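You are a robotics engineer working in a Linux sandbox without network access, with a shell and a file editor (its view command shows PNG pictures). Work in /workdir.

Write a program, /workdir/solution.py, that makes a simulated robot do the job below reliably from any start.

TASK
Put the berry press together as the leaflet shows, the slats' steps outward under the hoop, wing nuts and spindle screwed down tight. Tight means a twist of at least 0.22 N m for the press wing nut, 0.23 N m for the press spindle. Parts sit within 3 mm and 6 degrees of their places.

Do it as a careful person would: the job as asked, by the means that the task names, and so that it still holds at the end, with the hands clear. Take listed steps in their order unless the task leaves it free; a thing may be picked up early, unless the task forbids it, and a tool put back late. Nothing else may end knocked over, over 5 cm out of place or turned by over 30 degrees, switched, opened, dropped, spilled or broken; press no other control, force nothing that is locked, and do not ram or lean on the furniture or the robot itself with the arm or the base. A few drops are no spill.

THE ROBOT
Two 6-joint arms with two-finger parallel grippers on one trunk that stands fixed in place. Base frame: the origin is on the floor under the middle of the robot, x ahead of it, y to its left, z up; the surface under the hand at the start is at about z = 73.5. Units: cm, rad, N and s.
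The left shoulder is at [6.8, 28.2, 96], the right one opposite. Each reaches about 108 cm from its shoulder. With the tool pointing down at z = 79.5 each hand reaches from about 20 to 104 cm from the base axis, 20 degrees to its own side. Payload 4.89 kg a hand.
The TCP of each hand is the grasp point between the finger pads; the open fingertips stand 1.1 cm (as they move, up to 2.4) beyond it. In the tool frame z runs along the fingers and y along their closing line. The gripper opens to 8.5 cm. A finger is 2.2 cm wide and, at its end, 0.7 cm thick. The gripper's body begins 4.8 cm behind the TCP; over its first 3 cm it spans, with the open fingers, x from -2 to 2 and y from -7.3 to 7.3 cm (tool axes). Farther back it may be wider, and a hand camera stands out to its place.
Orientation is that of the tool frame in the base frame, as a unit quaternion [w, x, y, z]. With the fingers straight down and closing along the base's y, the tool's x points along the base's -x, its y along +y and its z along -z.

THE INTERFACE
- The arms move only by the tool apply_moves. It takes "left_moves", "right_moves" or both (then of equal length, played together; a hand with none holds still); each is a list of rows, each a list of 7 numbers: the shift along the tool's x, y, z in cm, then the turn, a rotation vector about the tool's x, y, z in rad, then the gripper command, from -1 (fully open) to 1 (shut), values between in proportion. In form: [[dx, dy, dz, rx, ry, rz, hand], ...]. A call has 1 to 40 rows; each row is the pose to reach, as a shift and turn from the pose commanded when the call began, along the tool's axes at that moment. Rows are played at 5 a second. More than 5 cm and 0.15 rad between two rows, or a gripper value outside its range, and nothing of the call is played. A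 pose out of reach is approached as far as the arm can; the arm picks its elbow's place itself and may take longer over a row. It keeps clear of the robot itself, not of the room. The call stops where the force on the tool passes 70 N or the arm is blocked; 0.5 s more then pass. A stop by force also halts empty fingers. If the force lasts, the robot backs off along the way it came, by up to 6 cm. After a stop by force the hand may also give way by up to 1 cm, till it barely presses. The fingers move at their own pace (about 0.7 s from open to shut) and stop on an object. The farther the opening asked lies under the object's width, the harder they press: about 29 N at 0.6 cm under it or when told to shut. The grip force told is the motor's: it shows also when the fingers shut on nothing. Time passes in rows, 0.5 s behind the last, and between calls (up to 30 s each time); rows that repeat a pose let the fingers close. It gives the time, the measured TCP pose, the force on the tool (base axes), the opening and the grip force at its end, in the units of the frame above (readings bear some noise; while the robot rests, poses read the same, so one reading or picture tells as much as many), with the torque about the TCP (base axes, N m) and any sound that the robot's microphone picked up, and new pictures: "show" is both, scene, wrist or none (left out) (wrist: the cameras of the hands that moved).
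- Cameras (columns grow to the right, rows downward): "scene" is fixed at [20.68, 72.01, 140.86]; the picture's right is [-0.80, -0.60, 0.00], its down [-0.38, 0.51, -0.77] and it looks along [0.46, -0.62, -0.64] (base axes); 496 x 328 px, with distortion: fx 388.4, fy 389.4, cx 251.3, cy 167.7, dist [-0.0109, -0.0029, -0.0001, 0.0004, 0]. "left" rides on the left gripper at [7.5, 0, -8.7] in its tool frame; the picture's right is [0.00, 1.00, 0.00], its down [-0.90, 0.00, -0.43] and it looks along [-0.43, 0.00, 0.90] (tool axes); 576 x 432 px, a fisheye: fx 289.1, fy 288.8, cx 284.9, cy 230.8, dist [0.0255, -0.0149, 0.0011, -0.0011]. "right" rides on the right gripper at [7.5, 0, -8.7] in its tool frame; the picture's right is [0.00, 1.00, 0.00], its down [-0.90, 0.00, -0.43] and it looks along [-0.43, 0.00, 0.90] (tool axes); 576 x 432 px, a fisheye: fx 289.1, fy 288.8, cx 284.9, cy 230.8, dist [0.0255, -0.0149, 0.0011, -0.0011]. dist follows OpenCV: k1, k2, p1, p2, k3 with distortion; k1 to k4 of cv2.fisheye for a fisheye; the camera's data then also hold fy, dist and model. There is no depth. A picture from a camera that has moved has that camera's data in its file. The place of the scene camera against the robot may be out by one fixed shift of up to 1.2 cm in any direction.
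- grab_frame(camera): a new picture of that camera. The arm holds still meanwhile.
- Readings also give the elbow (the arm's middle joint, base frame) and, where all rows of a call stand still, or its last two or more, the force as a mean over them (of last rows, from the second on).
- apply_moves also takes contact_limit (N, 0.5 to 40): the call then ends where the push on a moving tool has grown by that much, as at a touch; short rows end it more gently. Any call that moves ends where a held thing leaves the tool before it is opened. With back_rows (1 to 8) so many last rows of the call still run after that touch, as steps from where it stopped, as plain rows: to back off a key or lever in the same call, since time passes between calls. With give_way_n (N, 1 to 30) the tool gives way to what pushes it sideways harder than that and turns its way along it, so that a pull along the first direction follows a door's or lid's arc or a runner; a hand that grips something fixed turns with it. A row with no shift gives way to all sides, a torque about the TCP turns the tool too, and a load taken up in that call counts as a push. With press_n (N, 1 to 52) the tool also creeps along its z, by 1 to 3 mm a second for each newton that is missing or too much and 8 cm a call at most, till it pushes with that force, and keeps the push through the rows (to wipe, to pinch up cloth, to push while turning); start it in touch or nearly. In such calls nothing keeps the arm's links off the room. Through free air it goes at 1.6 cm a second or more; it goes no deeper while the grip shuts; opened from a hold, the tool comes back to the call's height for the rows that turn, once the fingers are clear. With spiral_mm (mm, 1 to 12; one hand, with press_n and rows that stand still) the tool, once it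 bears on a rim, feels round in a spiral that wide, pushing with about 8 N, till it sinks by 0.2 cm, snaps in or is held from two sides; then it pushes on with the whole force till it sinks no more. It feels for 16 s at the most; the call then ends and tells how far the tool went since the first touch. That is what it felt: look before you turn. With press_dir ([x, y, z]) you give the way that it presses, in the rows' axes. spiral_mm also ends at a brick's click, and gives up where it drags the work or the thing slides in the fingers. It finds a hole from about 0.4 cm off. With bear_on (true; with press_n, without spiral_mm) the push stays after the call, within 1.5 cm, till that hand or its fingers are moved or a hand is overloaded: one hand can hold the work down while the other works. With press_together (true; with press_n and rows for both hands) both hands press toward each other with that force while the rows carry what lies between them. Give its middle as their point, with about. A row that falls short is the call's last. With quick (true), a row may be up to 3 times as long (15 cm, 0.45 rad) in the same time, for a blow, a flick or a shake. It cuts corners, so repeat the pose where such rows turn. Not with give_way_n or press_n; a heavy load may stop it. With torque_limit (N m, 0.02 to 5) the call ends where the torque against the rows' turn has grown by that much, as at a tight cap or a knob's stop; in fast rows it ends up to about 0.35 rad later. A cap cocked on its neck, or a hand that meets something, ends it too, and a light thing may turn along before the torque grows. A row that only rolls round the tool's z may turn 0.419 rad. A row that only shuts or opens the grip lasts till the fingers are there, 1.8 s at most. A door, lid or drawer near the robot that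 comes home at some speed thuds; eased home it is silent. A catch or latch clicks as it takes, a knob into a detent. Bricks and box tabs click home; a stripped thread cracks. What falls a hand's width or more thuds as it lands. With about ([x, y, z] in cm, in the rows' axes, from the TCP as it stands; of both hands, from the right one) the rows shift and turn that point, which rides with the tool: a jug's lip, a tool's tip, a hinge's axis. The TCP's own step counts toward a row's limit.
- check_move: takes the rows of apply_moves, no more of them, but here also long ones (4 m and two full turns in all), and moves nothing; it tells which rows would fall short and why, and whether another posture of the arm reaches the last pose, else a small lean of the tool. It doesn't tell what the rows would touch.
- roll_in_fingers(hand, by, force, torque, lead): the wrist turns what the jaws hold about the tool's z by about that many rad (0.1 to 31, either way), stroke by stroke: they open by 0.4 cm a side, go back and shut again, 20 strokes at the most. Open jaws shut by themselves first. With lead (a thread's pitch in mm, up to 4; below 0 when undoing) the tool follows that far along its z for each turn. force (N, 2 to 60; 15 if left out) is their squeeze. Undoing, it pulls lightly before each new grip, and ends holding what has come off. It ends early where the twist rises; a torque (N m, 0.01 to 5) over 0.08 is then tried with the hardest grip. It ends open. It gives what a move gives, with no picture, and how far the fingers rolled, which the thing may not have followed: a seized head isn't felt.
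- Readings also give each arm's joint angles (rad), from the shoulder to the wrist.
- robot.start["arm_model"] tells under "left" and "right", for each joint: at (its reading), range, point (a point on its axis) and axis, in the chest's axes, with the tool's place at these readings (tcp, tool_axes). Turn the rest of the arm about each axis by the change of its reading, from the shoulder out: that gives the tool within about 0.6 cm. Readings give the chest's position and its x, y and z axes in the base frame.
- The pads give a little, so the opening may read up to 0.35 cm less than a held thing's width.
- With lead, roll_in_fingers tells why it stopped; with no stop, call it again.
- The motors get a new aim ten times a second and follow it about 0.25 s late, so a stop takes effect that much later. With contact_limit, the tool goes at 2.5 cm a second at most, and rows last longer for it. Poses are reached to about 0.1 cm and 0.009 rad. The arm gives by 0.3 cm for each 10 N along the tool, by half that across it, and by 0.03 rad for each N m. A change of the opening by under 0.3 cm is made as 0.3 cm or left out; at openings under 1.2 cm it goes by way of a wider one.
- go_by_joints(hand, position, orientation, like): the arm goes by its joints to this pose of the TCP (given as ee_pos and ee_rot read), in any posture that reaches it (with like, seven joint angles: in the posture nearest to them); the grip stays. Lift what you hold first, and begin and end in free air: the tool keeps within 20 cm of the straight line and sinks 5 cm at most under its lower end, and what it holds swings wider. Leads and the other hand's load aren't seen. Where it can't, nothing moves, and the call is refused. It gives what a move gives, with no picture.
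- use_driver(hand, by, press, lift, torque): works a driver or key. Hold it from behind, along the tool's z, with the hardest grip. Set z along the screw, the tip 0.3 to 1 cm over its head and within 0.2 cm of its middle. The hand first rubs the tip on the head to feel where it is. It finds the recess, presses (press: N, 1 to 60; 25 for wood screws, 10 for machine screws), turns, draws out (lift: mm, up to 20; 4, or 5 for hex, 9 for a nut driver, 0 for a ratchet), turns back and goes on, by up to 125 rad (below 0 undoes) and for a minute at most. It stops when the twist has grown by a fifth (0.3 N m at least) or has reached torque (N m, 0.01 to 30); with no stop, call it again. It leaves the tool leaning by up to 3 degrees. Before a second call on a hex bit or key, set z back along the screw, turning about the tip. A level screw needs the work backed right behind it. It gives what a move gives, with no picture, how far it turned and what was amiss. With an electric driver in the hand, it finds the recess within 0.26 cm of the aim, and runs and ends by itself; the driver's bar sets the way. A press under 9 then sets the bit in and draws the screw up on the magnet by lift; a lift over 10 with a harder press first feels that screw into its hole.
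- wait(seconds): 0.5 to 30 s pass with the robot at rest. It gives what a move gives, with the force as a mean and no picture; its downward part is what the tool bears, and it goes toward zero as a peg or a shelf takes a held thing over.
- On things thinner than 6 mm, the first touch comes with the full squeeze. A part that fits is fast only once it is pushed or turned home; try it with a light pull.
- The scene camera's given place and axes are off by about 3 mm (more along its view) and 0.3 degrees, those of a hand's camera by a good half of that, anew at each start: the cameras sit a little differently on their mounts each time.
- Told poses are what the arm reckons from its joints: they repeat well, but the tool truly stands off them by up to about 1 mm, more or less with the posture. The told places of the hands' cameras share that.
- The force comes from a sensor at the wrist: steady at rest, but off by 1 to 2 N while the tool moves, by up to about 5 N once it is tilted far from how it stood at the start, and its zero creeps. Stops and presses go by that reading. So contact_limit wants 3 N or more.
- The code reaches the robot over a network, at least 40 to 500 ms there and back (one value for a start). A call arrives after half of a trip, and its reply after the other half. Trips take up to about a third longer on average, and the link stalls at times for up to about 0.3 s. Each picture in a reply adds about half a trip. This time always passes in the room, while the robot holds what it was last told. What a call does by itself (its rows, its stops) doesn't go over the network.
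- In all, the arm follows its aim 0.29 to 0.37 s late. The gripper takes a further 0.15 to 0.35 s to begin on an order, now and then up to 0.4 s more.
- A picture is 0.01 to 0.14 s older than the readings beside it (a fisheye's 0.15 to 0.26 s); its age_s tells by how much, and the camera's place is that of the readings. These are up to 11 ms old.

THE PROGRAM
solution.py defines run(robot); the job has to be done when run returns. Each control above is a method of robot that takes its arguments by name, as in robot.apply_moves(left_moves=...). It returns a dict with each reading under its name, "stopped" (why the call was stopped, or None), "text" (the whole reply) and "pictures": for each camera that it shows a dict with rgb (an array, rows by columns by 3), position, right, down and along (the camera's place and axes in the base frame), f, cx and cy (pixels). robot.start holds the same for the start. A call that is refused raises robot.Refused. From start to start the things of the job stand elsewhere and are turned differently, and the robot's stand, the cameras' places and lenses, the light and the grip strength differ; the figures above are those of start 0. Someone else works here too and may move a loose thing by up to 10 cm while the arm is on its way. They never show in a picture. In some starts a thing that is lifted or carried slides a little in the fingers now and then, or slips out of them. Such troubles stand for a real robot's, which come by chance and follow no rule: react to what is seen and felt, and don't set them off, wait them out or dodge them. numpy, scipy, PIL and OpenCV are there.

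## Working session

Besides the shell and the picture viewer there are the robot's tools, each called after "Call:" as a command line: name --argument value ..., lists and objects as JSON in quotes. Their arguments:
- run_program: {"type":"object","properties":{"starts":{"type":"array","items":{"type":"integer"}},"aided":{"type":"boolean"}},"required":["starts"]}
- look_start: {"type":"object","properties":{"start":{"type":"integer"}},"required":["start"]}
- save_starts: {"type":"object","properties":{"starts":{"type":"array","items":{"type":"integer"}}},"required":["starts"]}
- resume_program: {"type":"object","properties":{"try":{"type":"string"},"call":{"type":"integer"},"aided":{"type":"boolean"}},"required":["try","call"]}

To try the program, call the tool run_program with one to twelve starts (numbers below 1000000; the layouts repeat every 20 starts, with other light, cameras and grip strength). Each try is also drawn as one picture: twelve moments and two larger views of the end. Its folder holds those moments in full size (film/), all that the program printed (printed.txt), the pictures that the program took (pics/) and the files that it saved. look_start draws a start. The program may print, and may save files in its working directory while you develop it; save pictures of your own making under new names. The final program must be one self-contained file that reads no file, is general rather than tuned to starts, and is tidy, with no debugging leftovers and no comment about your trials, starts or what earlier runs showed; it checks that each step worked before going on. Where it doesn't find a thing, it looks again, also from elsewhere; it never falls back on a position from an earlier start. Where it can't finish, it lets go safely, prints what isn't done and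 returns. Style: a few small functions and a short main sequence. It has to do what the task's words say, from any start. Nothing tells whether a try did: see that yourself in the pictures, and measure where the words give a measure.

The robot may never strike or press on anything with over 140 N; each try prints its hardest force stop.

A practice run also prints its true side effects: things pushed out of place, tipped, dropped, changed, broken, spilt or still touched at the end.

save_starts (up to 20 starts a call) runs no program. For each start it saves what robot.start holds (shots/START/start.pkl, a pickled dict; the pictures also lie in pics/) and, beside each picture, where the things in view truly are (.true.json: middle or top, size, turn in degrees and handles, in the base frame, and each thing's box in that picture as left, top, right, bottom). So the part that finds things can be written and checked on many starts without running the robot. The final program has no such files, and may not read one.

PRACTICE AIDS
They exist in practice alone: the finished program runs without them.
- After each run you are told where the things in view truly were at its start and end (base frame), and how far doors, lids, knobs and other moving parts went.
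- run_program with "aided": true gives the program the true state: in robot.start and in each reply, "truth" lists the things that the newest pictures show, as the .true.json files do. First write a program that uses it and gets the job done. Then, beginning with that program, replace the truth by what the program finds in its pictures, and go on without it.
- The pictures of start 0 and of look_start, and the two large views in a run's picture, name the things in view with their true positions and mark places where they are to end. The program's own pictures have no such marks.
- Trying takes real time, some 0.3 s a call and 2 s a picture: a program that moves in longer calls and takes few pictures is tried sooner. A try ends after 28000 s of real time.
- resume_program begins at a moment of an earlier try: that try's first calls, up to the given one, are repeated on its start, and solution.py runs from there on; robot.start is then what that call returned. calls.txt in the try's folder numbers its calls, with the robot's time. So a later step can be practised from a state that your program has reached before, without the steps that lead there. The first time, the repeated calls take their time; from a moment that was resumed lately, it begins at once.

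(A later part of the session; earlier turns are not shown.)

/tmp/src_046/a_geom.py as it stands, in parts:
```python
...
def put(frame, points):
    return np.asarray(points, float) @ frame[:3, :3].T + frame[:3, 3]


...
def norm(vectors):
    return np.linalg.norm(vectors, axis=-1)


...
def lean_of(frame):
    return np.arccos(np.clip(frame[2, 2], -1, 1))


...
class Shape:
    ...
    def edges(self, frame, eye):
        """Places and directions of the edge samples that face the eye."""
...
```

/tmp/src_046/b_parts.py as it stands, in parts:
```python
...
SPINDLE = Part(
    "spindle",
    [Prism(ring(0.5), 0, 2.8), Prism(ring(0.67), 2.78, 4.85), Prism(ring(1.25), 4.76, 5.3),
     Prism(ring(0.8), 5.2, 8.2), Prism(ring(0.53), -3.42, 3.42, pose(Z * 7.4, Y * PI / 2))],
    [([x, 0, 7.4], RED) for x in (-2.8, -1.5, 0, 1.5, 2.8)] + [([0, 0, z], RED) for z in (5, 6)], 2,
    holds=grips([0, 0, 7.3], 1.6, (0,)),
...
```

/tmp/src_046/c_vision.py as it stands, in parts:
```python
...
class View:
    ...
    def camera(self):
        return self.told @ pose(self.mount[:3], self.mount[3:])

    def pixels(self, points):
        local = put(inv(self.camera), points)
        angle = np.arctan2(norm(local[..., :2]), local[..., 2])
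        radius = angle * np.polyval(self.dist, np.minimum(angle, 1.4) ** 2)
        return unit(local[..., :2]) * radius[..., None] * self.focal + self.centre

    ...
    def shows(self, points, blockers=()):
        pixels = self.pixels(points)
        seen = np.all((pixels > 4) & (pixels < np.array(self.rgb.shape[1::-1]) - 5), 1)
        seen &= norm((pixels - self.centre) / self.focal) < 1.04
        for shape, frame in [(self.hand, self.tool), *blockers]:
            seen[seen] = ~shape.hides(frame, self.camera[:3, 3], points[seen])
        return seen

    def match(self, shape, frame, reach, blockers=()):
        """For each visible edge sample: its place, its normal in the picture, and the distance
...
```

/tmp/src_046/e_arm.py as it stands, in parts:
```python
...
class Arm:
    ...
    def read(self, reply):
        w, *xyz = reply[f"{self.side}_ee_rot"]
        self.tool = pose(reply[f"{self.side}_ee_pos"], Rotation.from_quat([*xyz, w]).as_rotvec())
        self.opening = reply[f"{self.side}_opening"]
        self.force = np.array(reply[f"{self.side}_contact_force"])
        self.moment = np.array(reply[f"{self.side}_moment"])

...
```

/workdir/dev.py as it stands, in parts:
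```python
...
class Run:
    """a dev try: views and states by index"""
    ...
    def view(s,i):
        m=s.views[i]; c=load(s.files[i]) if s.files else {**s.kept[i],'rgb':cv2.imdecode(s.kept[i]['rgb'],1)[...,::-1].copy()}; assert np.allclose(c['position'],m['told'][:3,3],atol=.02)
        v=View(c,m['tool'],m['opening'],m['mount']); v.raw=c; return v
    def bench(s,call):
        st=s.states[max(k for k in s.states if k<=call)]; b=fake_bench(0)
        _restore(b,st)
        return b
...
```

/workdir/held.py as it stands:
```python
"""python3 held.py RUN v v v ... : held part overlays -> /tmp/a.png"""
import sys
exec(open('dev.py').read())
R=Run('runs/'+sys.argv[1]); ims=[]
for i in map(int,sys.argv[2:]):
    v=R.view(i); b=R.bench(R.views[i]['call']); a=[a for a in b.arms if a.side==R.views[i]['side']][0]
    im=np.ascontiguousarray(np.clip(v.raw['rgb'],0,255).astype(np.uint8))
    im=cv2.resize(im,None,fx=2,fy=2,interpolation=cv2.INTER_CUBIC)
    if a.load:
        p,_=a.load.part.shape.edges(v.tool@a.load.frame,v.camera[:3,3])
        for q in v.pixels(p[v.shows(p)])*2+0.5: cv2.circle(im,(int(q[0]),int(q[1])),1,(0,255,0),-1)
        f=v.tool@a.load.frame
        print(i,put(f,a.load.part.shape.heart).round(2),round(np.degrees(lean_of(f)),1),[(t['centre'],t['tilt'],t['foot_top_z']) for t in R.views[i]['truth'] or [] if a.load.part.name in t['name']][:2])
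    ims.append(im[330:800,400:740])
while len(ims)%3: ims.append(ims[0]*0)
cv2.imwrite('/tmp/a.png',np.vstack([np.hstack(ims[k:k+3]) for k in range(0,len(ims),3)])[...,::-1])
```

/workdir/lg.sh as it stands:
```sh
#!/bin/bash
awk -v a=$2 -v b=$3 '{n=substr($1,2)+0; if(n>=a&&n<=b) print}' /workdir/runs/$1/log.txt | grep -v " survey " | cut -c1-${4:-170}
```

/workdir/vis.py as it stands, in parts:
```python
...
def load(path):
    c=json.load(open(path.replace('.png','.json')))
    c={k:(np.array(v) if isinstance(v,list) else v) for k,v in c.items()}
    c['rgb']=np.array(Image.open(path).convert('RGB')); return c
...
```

View /tmp/a.png

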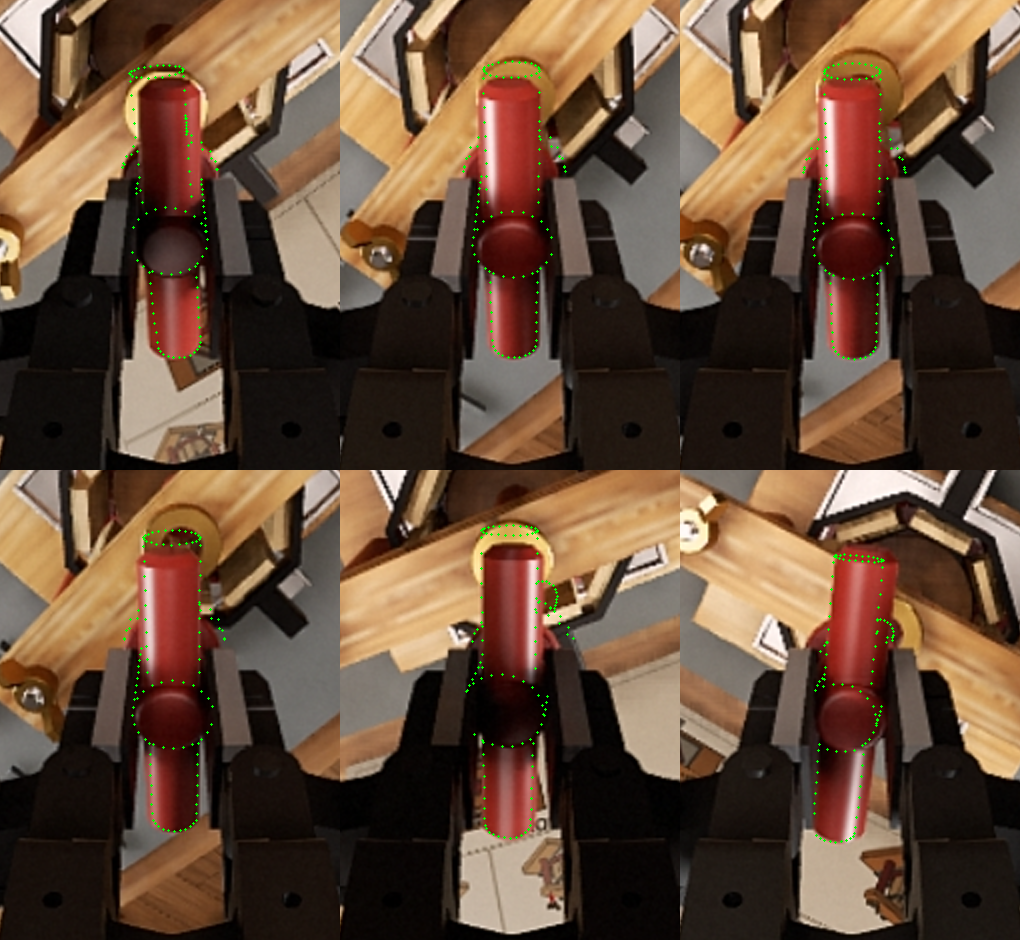

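```bash
cd /workdir; grep -l "passed its limit" runs/*/log.txt | while read f; do echo $f $(grep "passed its limit" $f | cut -c1-70 | head -3); done
```

```text
runs/046_start28/log.txt c537 v120 TEXT ['stops so far: 1, the hardest at 70 N', 'stopped in ro
```

```bash
cd /workdir; cat > /tmp/t.py <<'E'
import glob,re
for d in sorted(glob.glob('runs/03[5-9]_*')+glob.glob('runs/04[06]_*')):
    try: L=open(d+'/log.txt').read().splitlines()
    except: continue
    L=[l for l in L if 'TEXT' not in l and ' base ' not in l and ' miss ' not in l]
    for k,l in enumerate(L):
        if 'PLAN spindle' in l and 'True' in l and 'lowered' in L[k-1]:
            j=k-1
            while 'lowered' in L[j]: j-=1
            hs=[re.search(r'\[([^\]]*)\]',x)[1].split()[2] for x in L[j+1:k]]
            s=re.findall(r'\[[^\]]*\]d\[[^\]]*\] [\d.]+',L[k+1])
            st=[x for x in L[k+2:k+40] if 'stroke' in x][:1]
            print(d[5:],hs[-4:],s,L[k+3].split()[2] if len(L)>k+3 else '',st and st[0].split()[3])
E
python3 /tmp/t.py
```

```text
036_start19 ['2.21', '0.25'] ['[-0.16 -0.01 0.24]d[-0.2 0.4 1.4] 0.52'] lowered 2.21
036_start6 ['2.16', '1.81', '1.54'] ['[-0.44 0.35 0.32]d[6.8 8.5 0.9] 0.00'] placed []
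036_start7 ['2.22', '0.28'] ['[-0.18 0.02 0.36]d[-0.6 0.6 1.2] 0.54'] lowered 2.23
036_start9 ['2.23', '0.35', '0.35'] ['[0.01 0.05 0.27]d[-0.1 -0.1 -0.4] 0.58'] lowered 2.21
037_start10 ['2.98', '2.81', '2.27', '0.22'] ['[0.09 -0.39 0.26]d[-2.8 -0.6 -0.4] 0.55'] lowered 2.06
037_start11 ['2.35', '0.14'] ['[0.13 -0. 0.34]d[0.5 -1.3 17.1] 0.55'] lowered 2.08
037_start12 ['2.22', '0.24'] ['[0.06 0.16 0.24]d[0.3 0.1 11.4] 0.56'] lowered 2.15
037_start16 ['2.22', '0.29'] ['[-0. 0.1 0.15]d[-0.1 -0.1 -4.5] 0.54'] lowered 2.09
037_start18 ['2.22', '0.19'] ['[-0.46 0.17 0.41]d[0.9 3.2 0.9] 0.52'] lowered 2.28
037_start21 ['3.1', '3.06', '2.24', '0.25'] ['[0.02 0.02 0.33]d[0.2 -0.1 -13.5] 0.58'] lowered 2.31
037_start23 ['2.34', '0.37', '0.3'] ['[-0.07 -0.09 0.17]d[-0.3 0.4 7.6] 0.54'] lowered 2.06
038_start0 ['2.24', '0.29'] ['[0. -0.01 0.37]d[-0. 0.8 -10.6] 0.57'] straighten 2.30
038_start13 ['2.9', '2.21', '0.17'] ['[-0.06 -0.22 0.27]d[-0.5 0.1 -1.9] 0.54'] straighten 2.08
038_start14 ['2.16', '0.22'] ['[-0.1 0.05 0.24]d[0.1 0.4 10.8] 0.54'] straighten 2.11
038_start15 ['2.91', '2.92', '2.16', '0.13'] ['[-0.08 0.16 0.31]d[0.3 0.3 6.8] 0.59'] straighten 2.26
038_start21 ['2.93', '3.01', '2.21', '0.23'] ['[-0.02 -0.02 0.31]d[-0.3 0.2 0.2] 0.55'] straighten 2.28
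038_start22 ['2.23', '0.19'] ['[-0.08 -0. 0.17]d[-0.3 0.4 1.9] 0.53'] straighten 2.05
038_start26 ['2.22', '0.14'] ['[-0.03 0.08 0.39]d[-0.1 -0.5 -0.2] 0.61'] straighten 2.16
038_start3 ['2.23', '0.08'] ['[0.05 -0.05 0.19]d[-0.2 -0.2 3.8] 0.60'] straighten 2.02
038_start4 ['3.02', '2.87', '2.17', '0.29'] ['[-0.07 -0.03 0.05]d[-0.1 0.4 -0.7] 0.54'] straighten 1.89
039_start10 ['2.22', '0.19'] ['[0.09 -0.14 0.21]d[0.1 -0.3 5.1] 0.54'] straighten 1.95
039_start13 ['2.22', '-0.04'] ['[-0.07 -0.03 0.23]d[-0. -0.5 0.3] 0.57'] straighten 2.11
039_start15 ['2.2', '0.18'] ['[-0.08 0.09 0.29]d[0.2 0.2 -0.7] 0.58'] straighten 2.23
039_start17 ['2.16', '0.31', '0.26'] ['[-0.03 0.07 0.32]d[0. -0.7 -1.3] 0.52'] straighten 2.26
039_start19 ['2.21', '0.19'] ['[0.08 -0.2 0.12]d[-0.4 -0.3 -1.3] 0.53'] straighten 1.96
039_start21 ['2.26', '0.26'] ['[0.13 -0.01 0.28]d[-0.3 0.1 4.] 0.57'] straighten 2.25
039_start5 ['2.2', '0.22'] ['[-0.01 0.01 0.23]d[-0.1 0.1 3.1] 0.51'] straighten 2.11
039_start8 ['2.29', '0.22'] ['[-0.03 0.06 0.18]d[-0.2 0.5 8.5] 0.55'] straighten 2.03
040_start10 ['2.18', '0.22'] ['[-0.12 0.02 0.18]d[-0. -0.2 -4.2] 0.56'] straighten 2.11
040_start11 ['2.18', '0.21'] ['[-0.12 0.09 0.35]d[1. -0.3 -0.5] 0.56'] straighten 2.20
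040_start12 ['2.24', '0.32', '0.31'] ['[-0. -0.02 0.17]d[-1.2 0.1 2.4] 0.55'] straighten 2.03
040_start15 ['2.19', '0.16'] ['[-0.12 0.22 0.28]d[0.3 0.1 0.5] 0.60'] straighten 2.21
040_start17 ['2.21', '0.17'] ['[0.05 0.13 0.15]d[0.2 0.5 -4.3] 0.50'] straighten 2.03
040_start20 ['3.09', '2.14', '0.31', '0.31'] ['[-0.04 -0.12 0.09]d[-3. -0.2 1.3] 0.50'] straighten 1.86
040_start22 ['2.2', '0.21'] ['[-0.11 -0.05 0.23]d[-0.8 0.6 0.6] 0.52'] straighten 2.11
040_start23 ['2.21', '0.27'] ['[0.03 -0.03 0.2]d[-0.2 -0.1 -5.9] 0.58'] straighten 2.15
040_start26 ['2.19', '0.25'] ['[0.04 -0.01 0.36]d[-0.2 -0.9 -4.7] 0.60'] straighten 2.23
040_start3 ['2.15', '0.14'] ['[-0.12 -0.1 0.2]d[-0.5 1. -10.4] 0.53'] straighten 2.08
040_start7 ['2.23', '0.17'] ['[-0. -0.02 0.14]d[-0.9 0. -8.3] 0.55'] straighten 2.02
046_start24 ['2.19', '0.2'] ['[0.04 0.18 0.26]d[0.4 0.1 -2.8] 0.56'] straighten 2.18
046_start25 ['2.22', '0.35', '0.29'] ['[-0.1 0.15 -0.2]d[1. 0.6 4.5] 0.54'] straighten 1.76
046_start27 ['2.22', '0.16'] ['[-0.3 0.41 0.45]d[3.7 2.1 5.8] 0.59'] held []
046_start27 ['2.94', '2.2', '0.12'] ['[-0.07 -0.34 0.16]d[-1.9 2.4 12.5] 0.55'] straighten 1.95
046_start28 ['2.23', '0.2'] ['[-0.14 0.65 0.39]d[4. -0.5 8.3] 0.54'] held 2.20
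046_start29 ['2.2', '-0.39'] ['[0.46 -0.1 -0.08]d[-0.7 -4.1 -8.8] 0.30'] placed 0.21
046_start30 ['2.16', '0.23'] ['[-0.02 -0.07 0.22]d[0.1 -0.3 -3.] 0.55'] straighten 2.20
046_start32 ['2.13', '0.39', '0.39'] ['[-0.22 -0.06 0.2]d[-2.5 1.9 -1.9] 0.50'] straighten 2.02
046_start33 ['2.87', '2.85', '2.18', '0.28'] ['[-0.1 0.05 0.35]d[0.7 -0.8 0.3] 0.53'] straighten 2.20
046_start34 ['2.23', '0.25'] ['[-0.11 -0.03 0.35]d[-0.8 0.4 8.] 0.50'] straighten 2.25
046_start35 ['2.19', '0.23'] ['[-0.11 -0.08 0.17]d[-1.1 0.1 -3.6] 0.54'] straighten 2.09
046_start36 ['3.04', '2.9', '2.23', '0.27'] ['[-0.09 0.11 0.23]d[-0.3 -0.1 -1.7] 0.58'] straighten 2.16
```

```bash
cd /workdir; python3 held.py 046_start29 193 194 195 196 197 217; ./lg.sh 046_start32 570 700 130| grep -v " base \| miss \|lowered" | head -30;  ./lg.sh 046_start32 570 700 130| grep lowered | awk '{printf "%s ", $6}' | sed 's/\]d[^ ]*//g'
```

```text
193 [ 58.08 -53.85  78.83] 77.9 []
194 [57.83 -7.73 96.07] 0.2 []
195 [57.76 -7.79 94.38] 0.1 []
c574 v129 stroke 0.12 0.12 [-0.3 -0.1 0.4] [0.1 0.24 0.05] 1.82
c579 v129 stroke 0.10 0.04 [0.2 -0.2 -0.2] [0.14 0.25 0.06] 1.82
c584 v129 TEXT ['stopped in row 16 (right hand): the torque grew by the amount asked; the commanded pose is now the measured one']
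c585 v129 twist 0.09 -0.53 1.82
c586 v129 twist 0.05 -0.58 1.75
c587 v129 twist 0.00 -0.63 1.75
c588 v129 twist -0.04 -0.69 1.72
c589 v129 twist -0.05 -0.73 1.68
c590 v129 twist 0.12 -0.78 1.68
c591 v129 twist 0.15 -0.83 1.68
c592 v129 twist 0.18 -0.88 1.65
c593 v129 twist 0.23 -0.93 1.68
c594 v129 twist 0.26 -0.98 1.68
c595 v129 twist 0.31 -1.02 1.68
c596 v129 twist 0.36 -1.07 1.68
c599 v130 placed 14 wing nut [0.04 -0.03 0.02] 0.03 0.53 0.94
c599 v130 PLAN spindle 19.70 False right [-0.39 1.51 5.82]r[104.3 51.6 180.] 2.50
c606 v133 sight spindle right [49.08 -33.61 76.35]r[10.7 1.5 99.3] [0.03 0.05 0.05]d[-2.1 3.5 0.9] 0.49
c609 v133 gripped [0.1 0.01 0.02]d[-0.2 -0.1 0.8] 2.61 [-0.6 -0.6 1.5]
c611 v134 held spindle [-0.46 0.37 0.68]d[-2.7 0.6 2.7] 0.53 2.61
c611 v134 set down spindle 2.53 [57.1 1.46 86.62]r[135.5 0. -0.]
c614 v135 held spindle [0.08 -0.01 0.04]d[0.1 0.1 -0.1] 0.48 2.61
c616 v136 held spindle [0.01 -0. 0.01]d[0. 0. -0.] 0.56 2.61
c632 v137 held spindle [-0.01 0. -0.]d[0. -0. -0.] 0.44 2.61
c634 v138 held spindle [-0.01 0. -0.]d[0. -0. -0.] 0.54 2.61
c656 v138 TROUBLE the spindle does not go into its place
c656 v138 set down spindle -12.95 [39.6 -3.62 76.12]r[45. 0. 98.3]
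c668 v141 placed 8 hoop [-0.06 -0.04 0.06] 0.07 0.54 0.84
c683 v147 PLAN spindle 17.17 False left [0. 1.56 5.82]r[90. 51.6 180.] 2.50
c691 v150 sight spindle left [39.63 -4.08 76.18]r[45.8 1.5 97.9] [0. -0.01 -0.02]d[-7.4 5.3 1.3] 0.64
2.96 2.96 2.98 2.99 2.98 2.97 2.98 3.02 2.99 2.97 2.99 3. 3. 2.85 2.87 2.96 2.99 2.99 -0.69 
```

View /tmp/a.png

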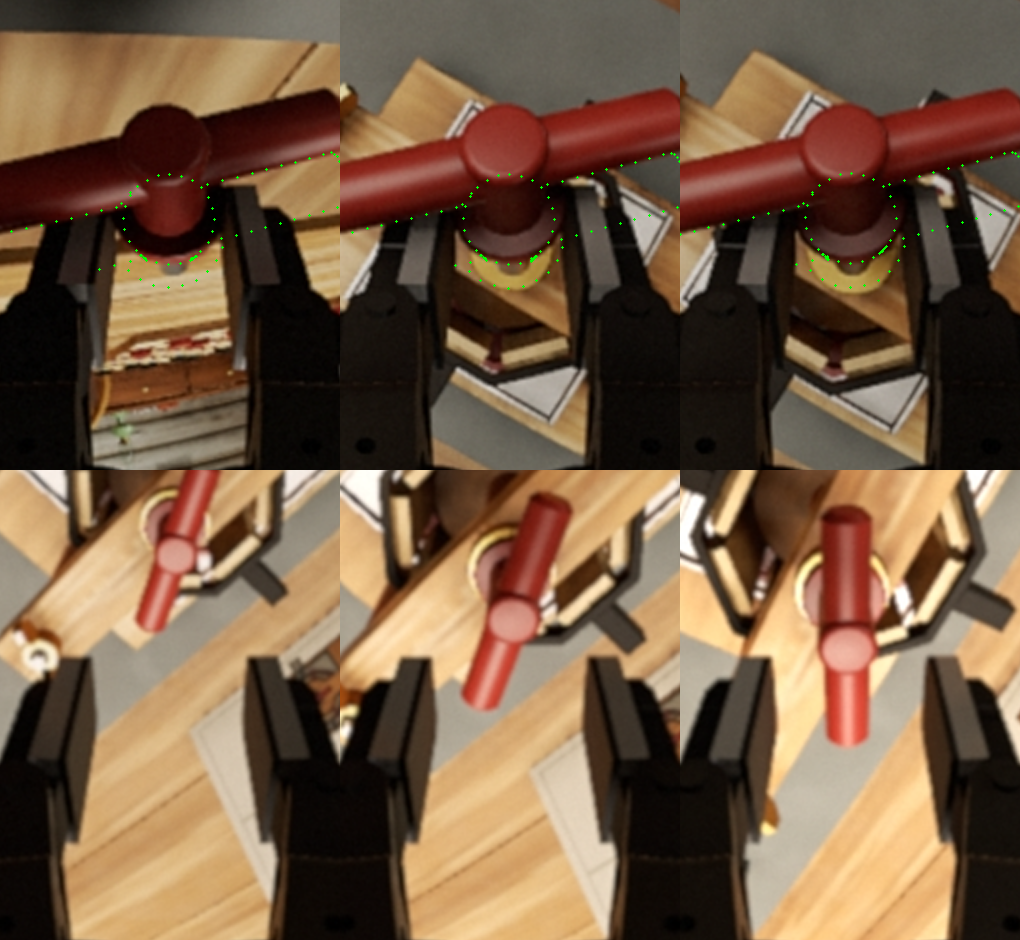

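```bash
cd /workdir; cat > heldset.py <<'E'
exec(open('dev.py').read())
import re
from multiprocessing import Pool
cv2.setNumThreads(1)
OUT=[]
def DBG(*a): OUT.append(a)
def cases(name,runs=('039','040','046'),first=True):
    out=[]
    for d in sorted(sum([glob.glob(f'runs/{r}_*') for r in runs],[])):
        if not os.path.exists('keep/'+d[5:]+'.pkl'): continue
        L=[l for l in open(d+'/log.txt').read().splitlines() if 'TEXT' not in l]
        for k,l in enumerate(L):
            m=re.match(r'c(\d+) v(\d+) held '+name,l)
            if m and (not first or 'gripped' in L[k-1]): out.append((d,int(m[1]),int(m[2])))
    return out
_R={}
def setup(case):
    d,c,i=case
    if d not in _R: _R.clear(); _R[d]=Run(d)
    R=_R[d]; b=R.bench(c-1); a=[a for a in b.arms if a.side==R.views[i]['side']][0]
    return b,a,R.view(i)
def tile(v,part,frame,text,box=(130,400,150,420),s=1.0):
    im=cv2.resize(np.ascontiguousarray(np.clip(255*(v.raw['rgb']/255)**0.7,0,255).astype(np.uint8)),None,fx=s,fy=s,interpolation=cv2.INTER_CUBIC)
    p,_=part.shape.edges(frame,v.camera[:3,3])
    for q in (v.pixels(p[v.shows(p)])+0.5)*s-0.5: cv2.circle(im,(int(q[0]*16),int(q[1]*16)),14,(0,255,0),-1,cv2.LINE_AA,4)
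    y0,y1,x0,x1=(int(k*s) for k in box); im=im[y0:y1,x0:x1].copy()
    cv2.putText(im,text,(2,im.shape[0]-5),0,0.42,(0,255,255),1,cv2.LINE_AA); return im
def sheet(ims,n=6,f='/tmp/a.png'):
    ims=list(ims)
    while len(ims)%n: ims.append(ims[0]*0)
    cv2.imwrite(f,np.vstack([np.hstack(ims[k:k+n]) for k in range(0,len(ims),n)])[...,::-1])
E
cat > /tmp/t.py <<'E'
exec(open('heldset.py').read())
C=cases('spindle'); print(len(C)); ims=[]
for case in C:
    b,a,v=setup(case); ims.append(tile(v,SPINDLE,v.tool@a.load.frame,f'{case[0][6:]} {case[2]}',(110,370,130,440),0.8))
sheet(ims)
E
python3 - < /tmp/t.py
```

```text
28
```

View /tmp/a.png

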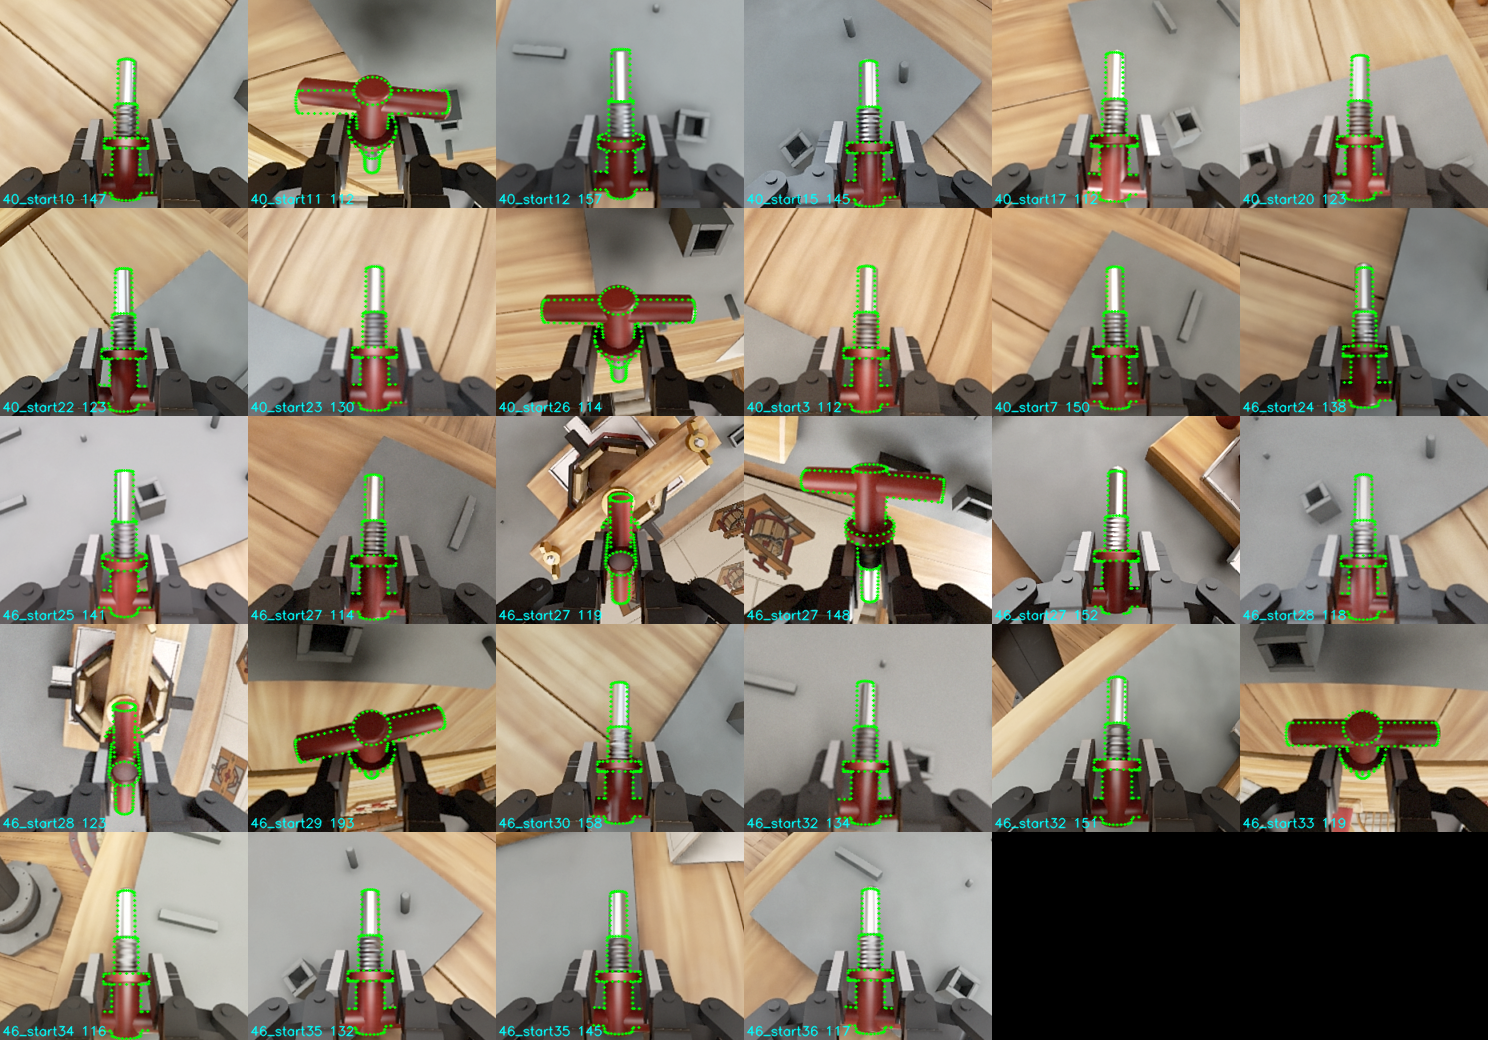

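```bash
cd /workdir; cat >> heldset.py <<'E'
def true_err(case,v,part,frame):
    T=[t for t in _R[case[0]].views[case[2]]['truth'] or [] if part.name in t['name']]
    if not T: return None
    f=v.tool@frame; c=put(f,part.shape.heart); t=min(T,key=lambda t:norm(np.array(t['centre'])-c))
    return np.r_[c-t['centre'],np.degrees(lean_of(f))-t['tilt']]
E
cat > /tmp/t.py <<'E'
exec(open('heldset.py').read())
np.set_printoptions(precision=2)
S=[]
for name in ('slat','hoop','plunger','pillar','beam','wing nut','spindle'):
    n=0; E=[]
    for case in cases(name,('040','041','046'),False):
        b,a,v=setup(case); part=a.load.part; prior=a.load.frame
        a2=[x for x in _R[case[0]].bench(case[1]).arms if x.side==a.side][0]
        if not a2.load: continue
        e0,e1=true_err(case,v,part,prior),true_err(case,v,part,a2.load.frame)
        if e0 is None: continue
        E.append(e1); S.append((name,case,e0,e1))
        if max(norm(e0[:3]),norm(e1[:3]))>0.33: print(name,case[0][5:],case[1:],round(_R[case[0]].views[case[2]]['opening'],1),e0,e1)
    if E: print('==',name,len(E),np.median(E,0),np.percentile(norm(np.array(E)[:,:3]),[50,90,99]))
pickle.dump(S,open('/tmp/S.pkl','wb'))
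E
time python3 - < /tmp/t.py
```

```text
slat 040_start10 (52, 22) 2.8 [ 0.04  0.07 -0.35 -1.95] [ 0.03  0.06 -0.16  0.2 ]
slat 040_start12 (180, 56) 2.8 [-0.02 -0.1   0.58 -1.55] [-0.   -0.07 -0.23 -0.23]
slat 040_start15 (52, 22) 2.8 [-0.06  0.01  0.34 -0.81] [-0.07 -0.02  0.12 -0.25]
slat 040_start16 (151, 51) 1.1 [ 0.11  0.04  0.55 -0.89] [ 0.04 -0.14 -0.18  0.36]
slat 040_start17 (77, 28) 2.8 [ 0.03 -0.05  0.68 -0.57] [ 0.06  0.01 -0.04 -0.53]
slat 041_start12 (52, 22) 2.8 [-0.01  0.13  0.69  0.16] [-0.02  0.07 -0.11  0.51]
slat 041_start12 (73, 28) 2.8 [ 0.08 -0.14  0.77 -0.73] [ 0.07 -0.04 -0.11 -0.05]
slat 041_start7 (151, 52) 1.1 [ 0.05 -0.16  0.35 -0.87] [-0.01 -0.03  0.11  0.6 ]
slat 046_start25 (69, 27) 2.8 [ 0.04 -0.07 -0.19  0.11] [ 0.05 -0.05 -0.42  2.04]
slat 046_start25 (71, 28) 2.8 [ 0.05 -0.1  -0.35 -1.69] [ 0.06 -0.19 -0.3   0.15]
slat 046_start25 (73, 29) 2.8 [ 0.05 -0.19 -0.31  0.02] [ 0.04 -0.18 -0.31  0.01]
slat 046_start25 (149, 53) 1.1 [ 0.1  -0.12 -0.34  0.14] [ 0.11 -0.12 -0.34  0.14]
slat 046_start29 (54, 23) 2.8 [-0.01  0.09  0.91 -1.85] [ 0.01  0.07 -0.03 -0.47]
slat 046_start29 (91, 33) 1.1 [ 0.06 -0.23 -0.23  0.51] [ 0.02 -0.13 -0.11  0.32]
slat 046_start31 (92, 35) 1.1 [ 0.    0.04  0.35 -0.89] [ 0.    0.04  0.35 -0.89]
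slat 046_start32 (90, 33) 1.1 [-0.01 -0.11 -0.32  0.26] [ 0.01 -0.12 -0.22  0.23]
== slat 628 [ 0.02 -0.02 -0.08  0.19] [0.12 0.22 0.31]
hoop 040_start17 (224, 70) 1.2 [ 0.01 -0.01  0.48 -4.2 ] [ 0.06  0.08 -0.08 -0.35]
== hoop 81 [ 0.02  0.   -0.06  0.04] [0.1  0.14 0.22]
plunger 040_start23 (254, 75) 2.2 [ 0.17 -0.04 -0.28  0.16] [ 0.08  0.02 -0.26  0.7 ]
plunger 041_start12 (278, 94) 2.2 [ 0.    0.16 -0.29  0.36] [-0.05  0.08 -0.2   0.45]
plunger 046_start29 (502, 155) 2.1 [ 0.12  0.16 -0.34  0.21] [ 0.13  0.15 -0.34  0.19]
plunger 046_start29 (504, 156) 2.1 [ 0.17  0.04 -0.32  0.19] [ 0.17  0.03 -0.32  0.17]
plunger 046_start32 (276, 89) 2.2 [ 0.09  0.12 -0.32  0.24] [ 0.1   0.1  -0.32  0.24]
== plunger 68 [ 0.1   0.03 -0.16  0.24] [0.2  0.29 0.37]
pillar 040_start12 (453, 130) 2.2 [ 0.07  0.05 -0.18  0.11] [ 0.13  0.01 -0.31  0.79]
pillar 040_start12 (456, 131) 2.2 [ 0.    0.14 -0.33 -0.7 ] [-0.02  0.16 -0.33 -0.63]
pillar 040_start20 (302, 92) 2.0 [ 0.28  0.1  -0.19  0.26] [ 0.2   0.06 -0.3   0.28]
pillar 040_start22 (288, 92) 2.1 [ 0.02 -0.01  0.82  0.26] [ 0.09 -0.   -0.12  0.33]
pillar 040_start23 (295, 88) 2.1 [ 0.09  0.09 -0.3   0.1 ] [ 0.09  0.1  -0.3   0.11]
pillar 046_start30 (377, 118) 2.2 [ 0.03 -0.08  1.97 -0.89] [ 0.02 -0.05  1.9   0.28]
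pillar 046_start30 (379, 119) 2.2 [ 0.32  0.64  1.83 -8.83] [ 0.19  0.32  1.91 -1.05]
pillar 046_start30 (381, 120) 2.2 [ 0.44  0.62  1.81 -9.93] [0.37 0.47 1.8  3.03]
pillar 046_start32 (299, 97) 2.1 [0.06 0.12 2.02 0.  ] [0.06 0.09 1.08 1.5 ]
pillar 046_start32 (301, 98) 2.0 [ 0.18  0.69  0.99 -8.94] [-0.15 -0.03  0.02 -1.57]
pillar 046_start32 (303, 99) 2.0 [-0.12  0.06  0.03 -1.81] [ 0.04  0.3  -0.6   1.66]
pillar 046_start32 (322, 103) 2.0 [ 0.08  0.   -0.24 -0.28] [ 0.16  0.06 -0.3   0.47]
pillar 046_start32 (325, 104) 2.0 [ 0.09  0.05 -0.37  0.5 ] [ 0.1   0.05 -0.37  0.51]
pillar 046_start32 (327, 105) 2.0 [ 0.09  0.07 -0.35  0.51] [ 0.1   0.05 -0.34  0.53]
== pillar 119 [ 0.04  0.02 -0.16  0.25] [0.18 0.33 1.9 ]
beam 046_start29 (565, 174) 3.4 [ 0.08  0.18 -0.27 -0.05] [ 0.1  -0.03 -0.2  -0.35]
== beam 60 [ 0.   -0.05 -0.14  0.13] [0.18 0.26 0.31]
wing nut 040_start12 (504, 143) 1.8 [-0.27  0.01 -0.25 -0.85] [-0.27  0.01 -0.26 -0.85]
wing nut 046_start25 (460, 120) 1.8 [-0.12 -0.07 -0.25 -0.66] [-0.19  0.07 -0.41 -0.64]
wing nut 046_start25 (462, 121) 1.8 [-0.19  0.1  -0.43 -0.64] [-0.18  0.1  -0.44 -0.64]
wing nut 046_start25 (474, 122) 1.8 [-0.19  0.12 -0.44  0.1 ] [-0.18  0.12 -0.44  0.1 ]
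wing nut 046_start25 (476, 123) 1.8 [-0.16  0.16 -0.38  0.1 ] [-0.16  0.16 -0.38  0.1 ]
wing nut 046_start25 (496, 124) 1.8 [-0.14  0.16 -0.45 -0.84] [-0.15  0.14 -0.46 -0.84]
wing nut 046_start25 (498, 125) 1.8 [-0.16  0.15 -0.42 -0.9 ] [-0.16  0.16 -0.42 -0.9 ]
wing nut 046_start31 (404, 126) 1.8 [-0.06  0.04 -0.08  0.16] [-0.6  -0.02 -0.88  7.31]
wing nut 046_start31 (406, 127) 1.8 [-0.44 -0.05 -0.91 -6.87] [-0.44 -0.03 -0.91 -6.88]
wing nut 046_start32 (374, 115) 1.8 [ 0.05  0.07 -0.34  0.32] [ 0.15 -0.03 -0.34  1.01]
wing nut 046_start32 (377, 116) 1.8 [-0.27  0.02 -0.32 -0.51] [-0.26  0.   -0.33 -0.51]
wing nut 046_start32 (379, 117) 1.8 [-0.25  0.01 -0.36 -0.51] [-0.24  0.01 -0.36 -0.51]
wing nut 046_start32 (391, 118) 1.8 [-0.2  -0.   -0.31 -0.61] [-0.19 -0.   -0.32 -0.61]
wing nut 046_start32 (393, 119) 1.8 [-0.18 -0.01 -0.29 -0.61] [-0.18 -0.01 -0.29 -0.61]
wing nut 046_start32 (413, 120) 1.8 [-0.26  0.03 -0.29 -0.61] [-0.25  0.03 -0.29 -0.61]
wing nut 046_start32 (415, 121) 1.8 [-0.27  0.06 -0.3  -0.61] [-0.27  0.04 -0.3  -0.61]
wing nut 046_start32 (499, 125) 1.8 [ 0.18  0.06 -0.3   0.32] [ 0.17  0.06 -0.3   0.33]
wing nut 046_start32 (502, 126) 1.8 [-0.26  0.07 -0.3   0.11] [-0.17  0.06 -0.32  0.54]
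wing nut 046_start32 (504, 127) 1.8 [-0.15  0.07 -0.3   0.03] [-0.16  0.05 -0.3   0.03]
wing nut 046_start32 (516, 128) 1.8 [-0.22  0.02 -0.34  0.08] [-0.22  0.01 -0.33  0.08]
wing nut 046_start32 (518, 129) 1.8 [-0.18  0.03 -0.37 -0.74] [-0.19  0.02 -0.37 -0.74]
== wing nut 136 [-0.03  0.   -0.15  0.18] [0.17 0.38 0.83]
real	1m13.987s
user	1m11.036s
sys	0m1.887s
```

```bash
cd /workdir; for d in runs/046_* runs/040_*; do echo $d $(grep calibrated $d/log.txt | sed 's/c[0-9]* v[0-9]* calibrated//; s/r\[[^]]*\]//'); done | cut -c6-200
```

```text
046_start24 left [0.05 -0.04 0.15]d[-0. 0.2 0.1] [62.55 -8.53 74.29] 0.62 right [0.14 0.01 -0.06]d[-0. 0.2 0.1] [62.54 -8.54 74.29] 0.61
046_start25 left [-0.26 0.06 0.12]d[-0.1 0.2 0.1] [72.49 5.33 74.13] 0.60 right [0.16 0. -0.09]d[0.1 0. -0.] [72.48 5.35 74.23] 0.62
046_start27 left [-0.06 -0.01 -0.27]d[-0. 0. 0.] [72.5 -3.5 74.3] 0.63 right [0.03 -0.07 -0.27]d[0. 0.2 0.1] [72.49 -3.56 74.3] 0.59
046_start28 left [-0.06 -0.14 0.02]d[-0. 0. 0.] [77.51 1.54 74.32] 0.62 right [0.23 -0.01 -0.]d[-0.1 0. -0.1] [77.53 1.47 74.29] 0.61
046_start29 left [-0.03 -0.02 0.17]d[0.1 0.1 0.1] [57.84 -7.79 74.21] 0.60 right [0.17 0.03 -0.1]d[-0. 0.1 0.] [57.83 -7.74 74.15] 0.61
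046_start30 left [-0.05 0.1 0.31]d[-0. 0. 0.] [72.82 5.85 74.28] 0.61 right [0.21 0.05 -0.13]d[-0. 0.1 0.1] [72.86 5.92 74.31] 0.62
046_start31 left [0.01 -0.13 0.1]d[-0.1 0.2 0.1] [72.49 -3.52 74.25] 0.63 right [0.26 -0.04 -0.3]d[-0.2 0.1 0.] [72.53 -3.56 74.33] 0.61
046_start32 left [-0.08 0.09 0.18]d[0.1 0. 0.] [57.54 1.44 74.19] 0.63 right [0.28 0.16 0.05]d[0. 0.2 0.] [57.47 1.5 74.12] 0.58
046_start33 left [-0.12 0.11 0.29]d[-0.1 0.1 0.] [67.58 -8.48 74.35] 0.64 right [0.22 0.15 -0.09]d[-0.1 0. 0.] [67.48 -8.48 74.26] 0.59
046_start34 left [-0.07 0.04 -0.01]d[0. 0.1 0.1] [77.51 11.51 74.26] 0.63 right [0.02 -0.08 0.24]d[0.1 0.1 0.] [77.53 11.49 74.25] 0.63
046_start35 left [0.01 -0.1 0.42]d[0. 0.1 -0.] [58.68 4.44 74.28] 0.61 right [0.24 0.02 -0.17]d[0.1 0.2 0.1] [58.66 4.46 74.26] 0.62
046_start36 left [0.1 0.02 0.31]d[0.2 0.2 0.1] [62.49 6.42 74.29] 0.62 right [0.08 -0.01 -0.24]d[0. -0.1 -0.] [62.52 6.42 74.32] 0.63
040_start10 left [-0.08 -0. 0.35]d[0.1 0.1 0.] [72.8 5.92 74.2] 0.62 right [0.09 0.01 -0.04]d[0.1 -0.1 -0.1] [72.82 5.89 74.29] 0.63
040_start11 left [0.13 -0.05 0.06]d[0. 0.2 0.1] [72.52 -3.55 74.31] 0.62 right [0.16 0.22 0.13]d[-0.1 0.1 0.1] [72.54 -3.54 74.32] 0.63
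040_start12 left [-0.1 0.1 -0.]d[-0.1 0.1 0.1] [57.53 1.48 74.24] 0.64 right [0.11 0.23 0.19]d[-0. 0.1 0.] [57.45 1.45 74.23] 0.61
040_start15 left [-0.09 -0.16 0.09]d[-0.1 -0. -0.] [58.54 4.45 74.29] 0.63 right [0.09 -0.13 0.05]d[0. 0.2 0.1] [58.63 4.41 74.26] 0.61
040_start16 left [-0.17 -0.18 0.06]d[-0. 0.3 0.2] [62.49 6.55 74.27] 0.62 right [0.05 0.18 0.06]d[0. 0. 0.] [62.49 6.53 74.24] 0.61
040_start17 left [-0.01 -0.15 -0.01]d[-0.1 0.1 0.1] [62.55 -3.43 74.32] 0.59 right [0.21 0.22 0.21]d[-0.2 0.2 0.1] [62.46 -3.48 74.32] 0.61
040_start20 left [0.01 0.1 0.28]d[-0.1 0.1 0.] [67.51 6.49 74.25] 0.62 right [0.41 0.2 -0.1]d[0.1 0. -0.] [67.55 6.54 74.23] 0.61
040_start22 left [-0.21 0.06 0.11]d[0.3 0.1 0.1] [62.98 5.6 74.31] 0.60 right [0.17 -0.07 -0.11]d[-0. 0.1 0.1] [63.02 5.58 74.28] 0.63
040_start23 left [-0.15 0.06 -0.06]d[-0.1 0.1 0.] [72.52 6.54 74.21] 0.61 right [0. 0.01 0.07]d[0.1 0.1 0.1] [72.49 6.52 74.16] 0.60
040_start26 left [0.01 -0.07 0.29]d[-0.1 0.1 0.1] [58.07 8.77 74.32] 0.63 right [0.23 0.1 0.21]d[-0.1 0.3 0.1] [58.04 8.85 74.26] 0.60
040_start3 left [-0.11 0.06 0.01]d[-0.1 0.1 0.1] [72.49 6.43 74.25] 0.63 right [0.24 0.03 0.43]d[-0.1 -0. -0.] [72.45 6.44 74.3] 0.62
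040_start7 left [0.18 0.05 0.19]d[-0.1 0.1 0.] [72.48 -3.53 74.27] 0.62 right [0.17 0.01 -0.27]d[0.1 0.1 0.1] [72.44 -3.57 74.19] 0.61
```

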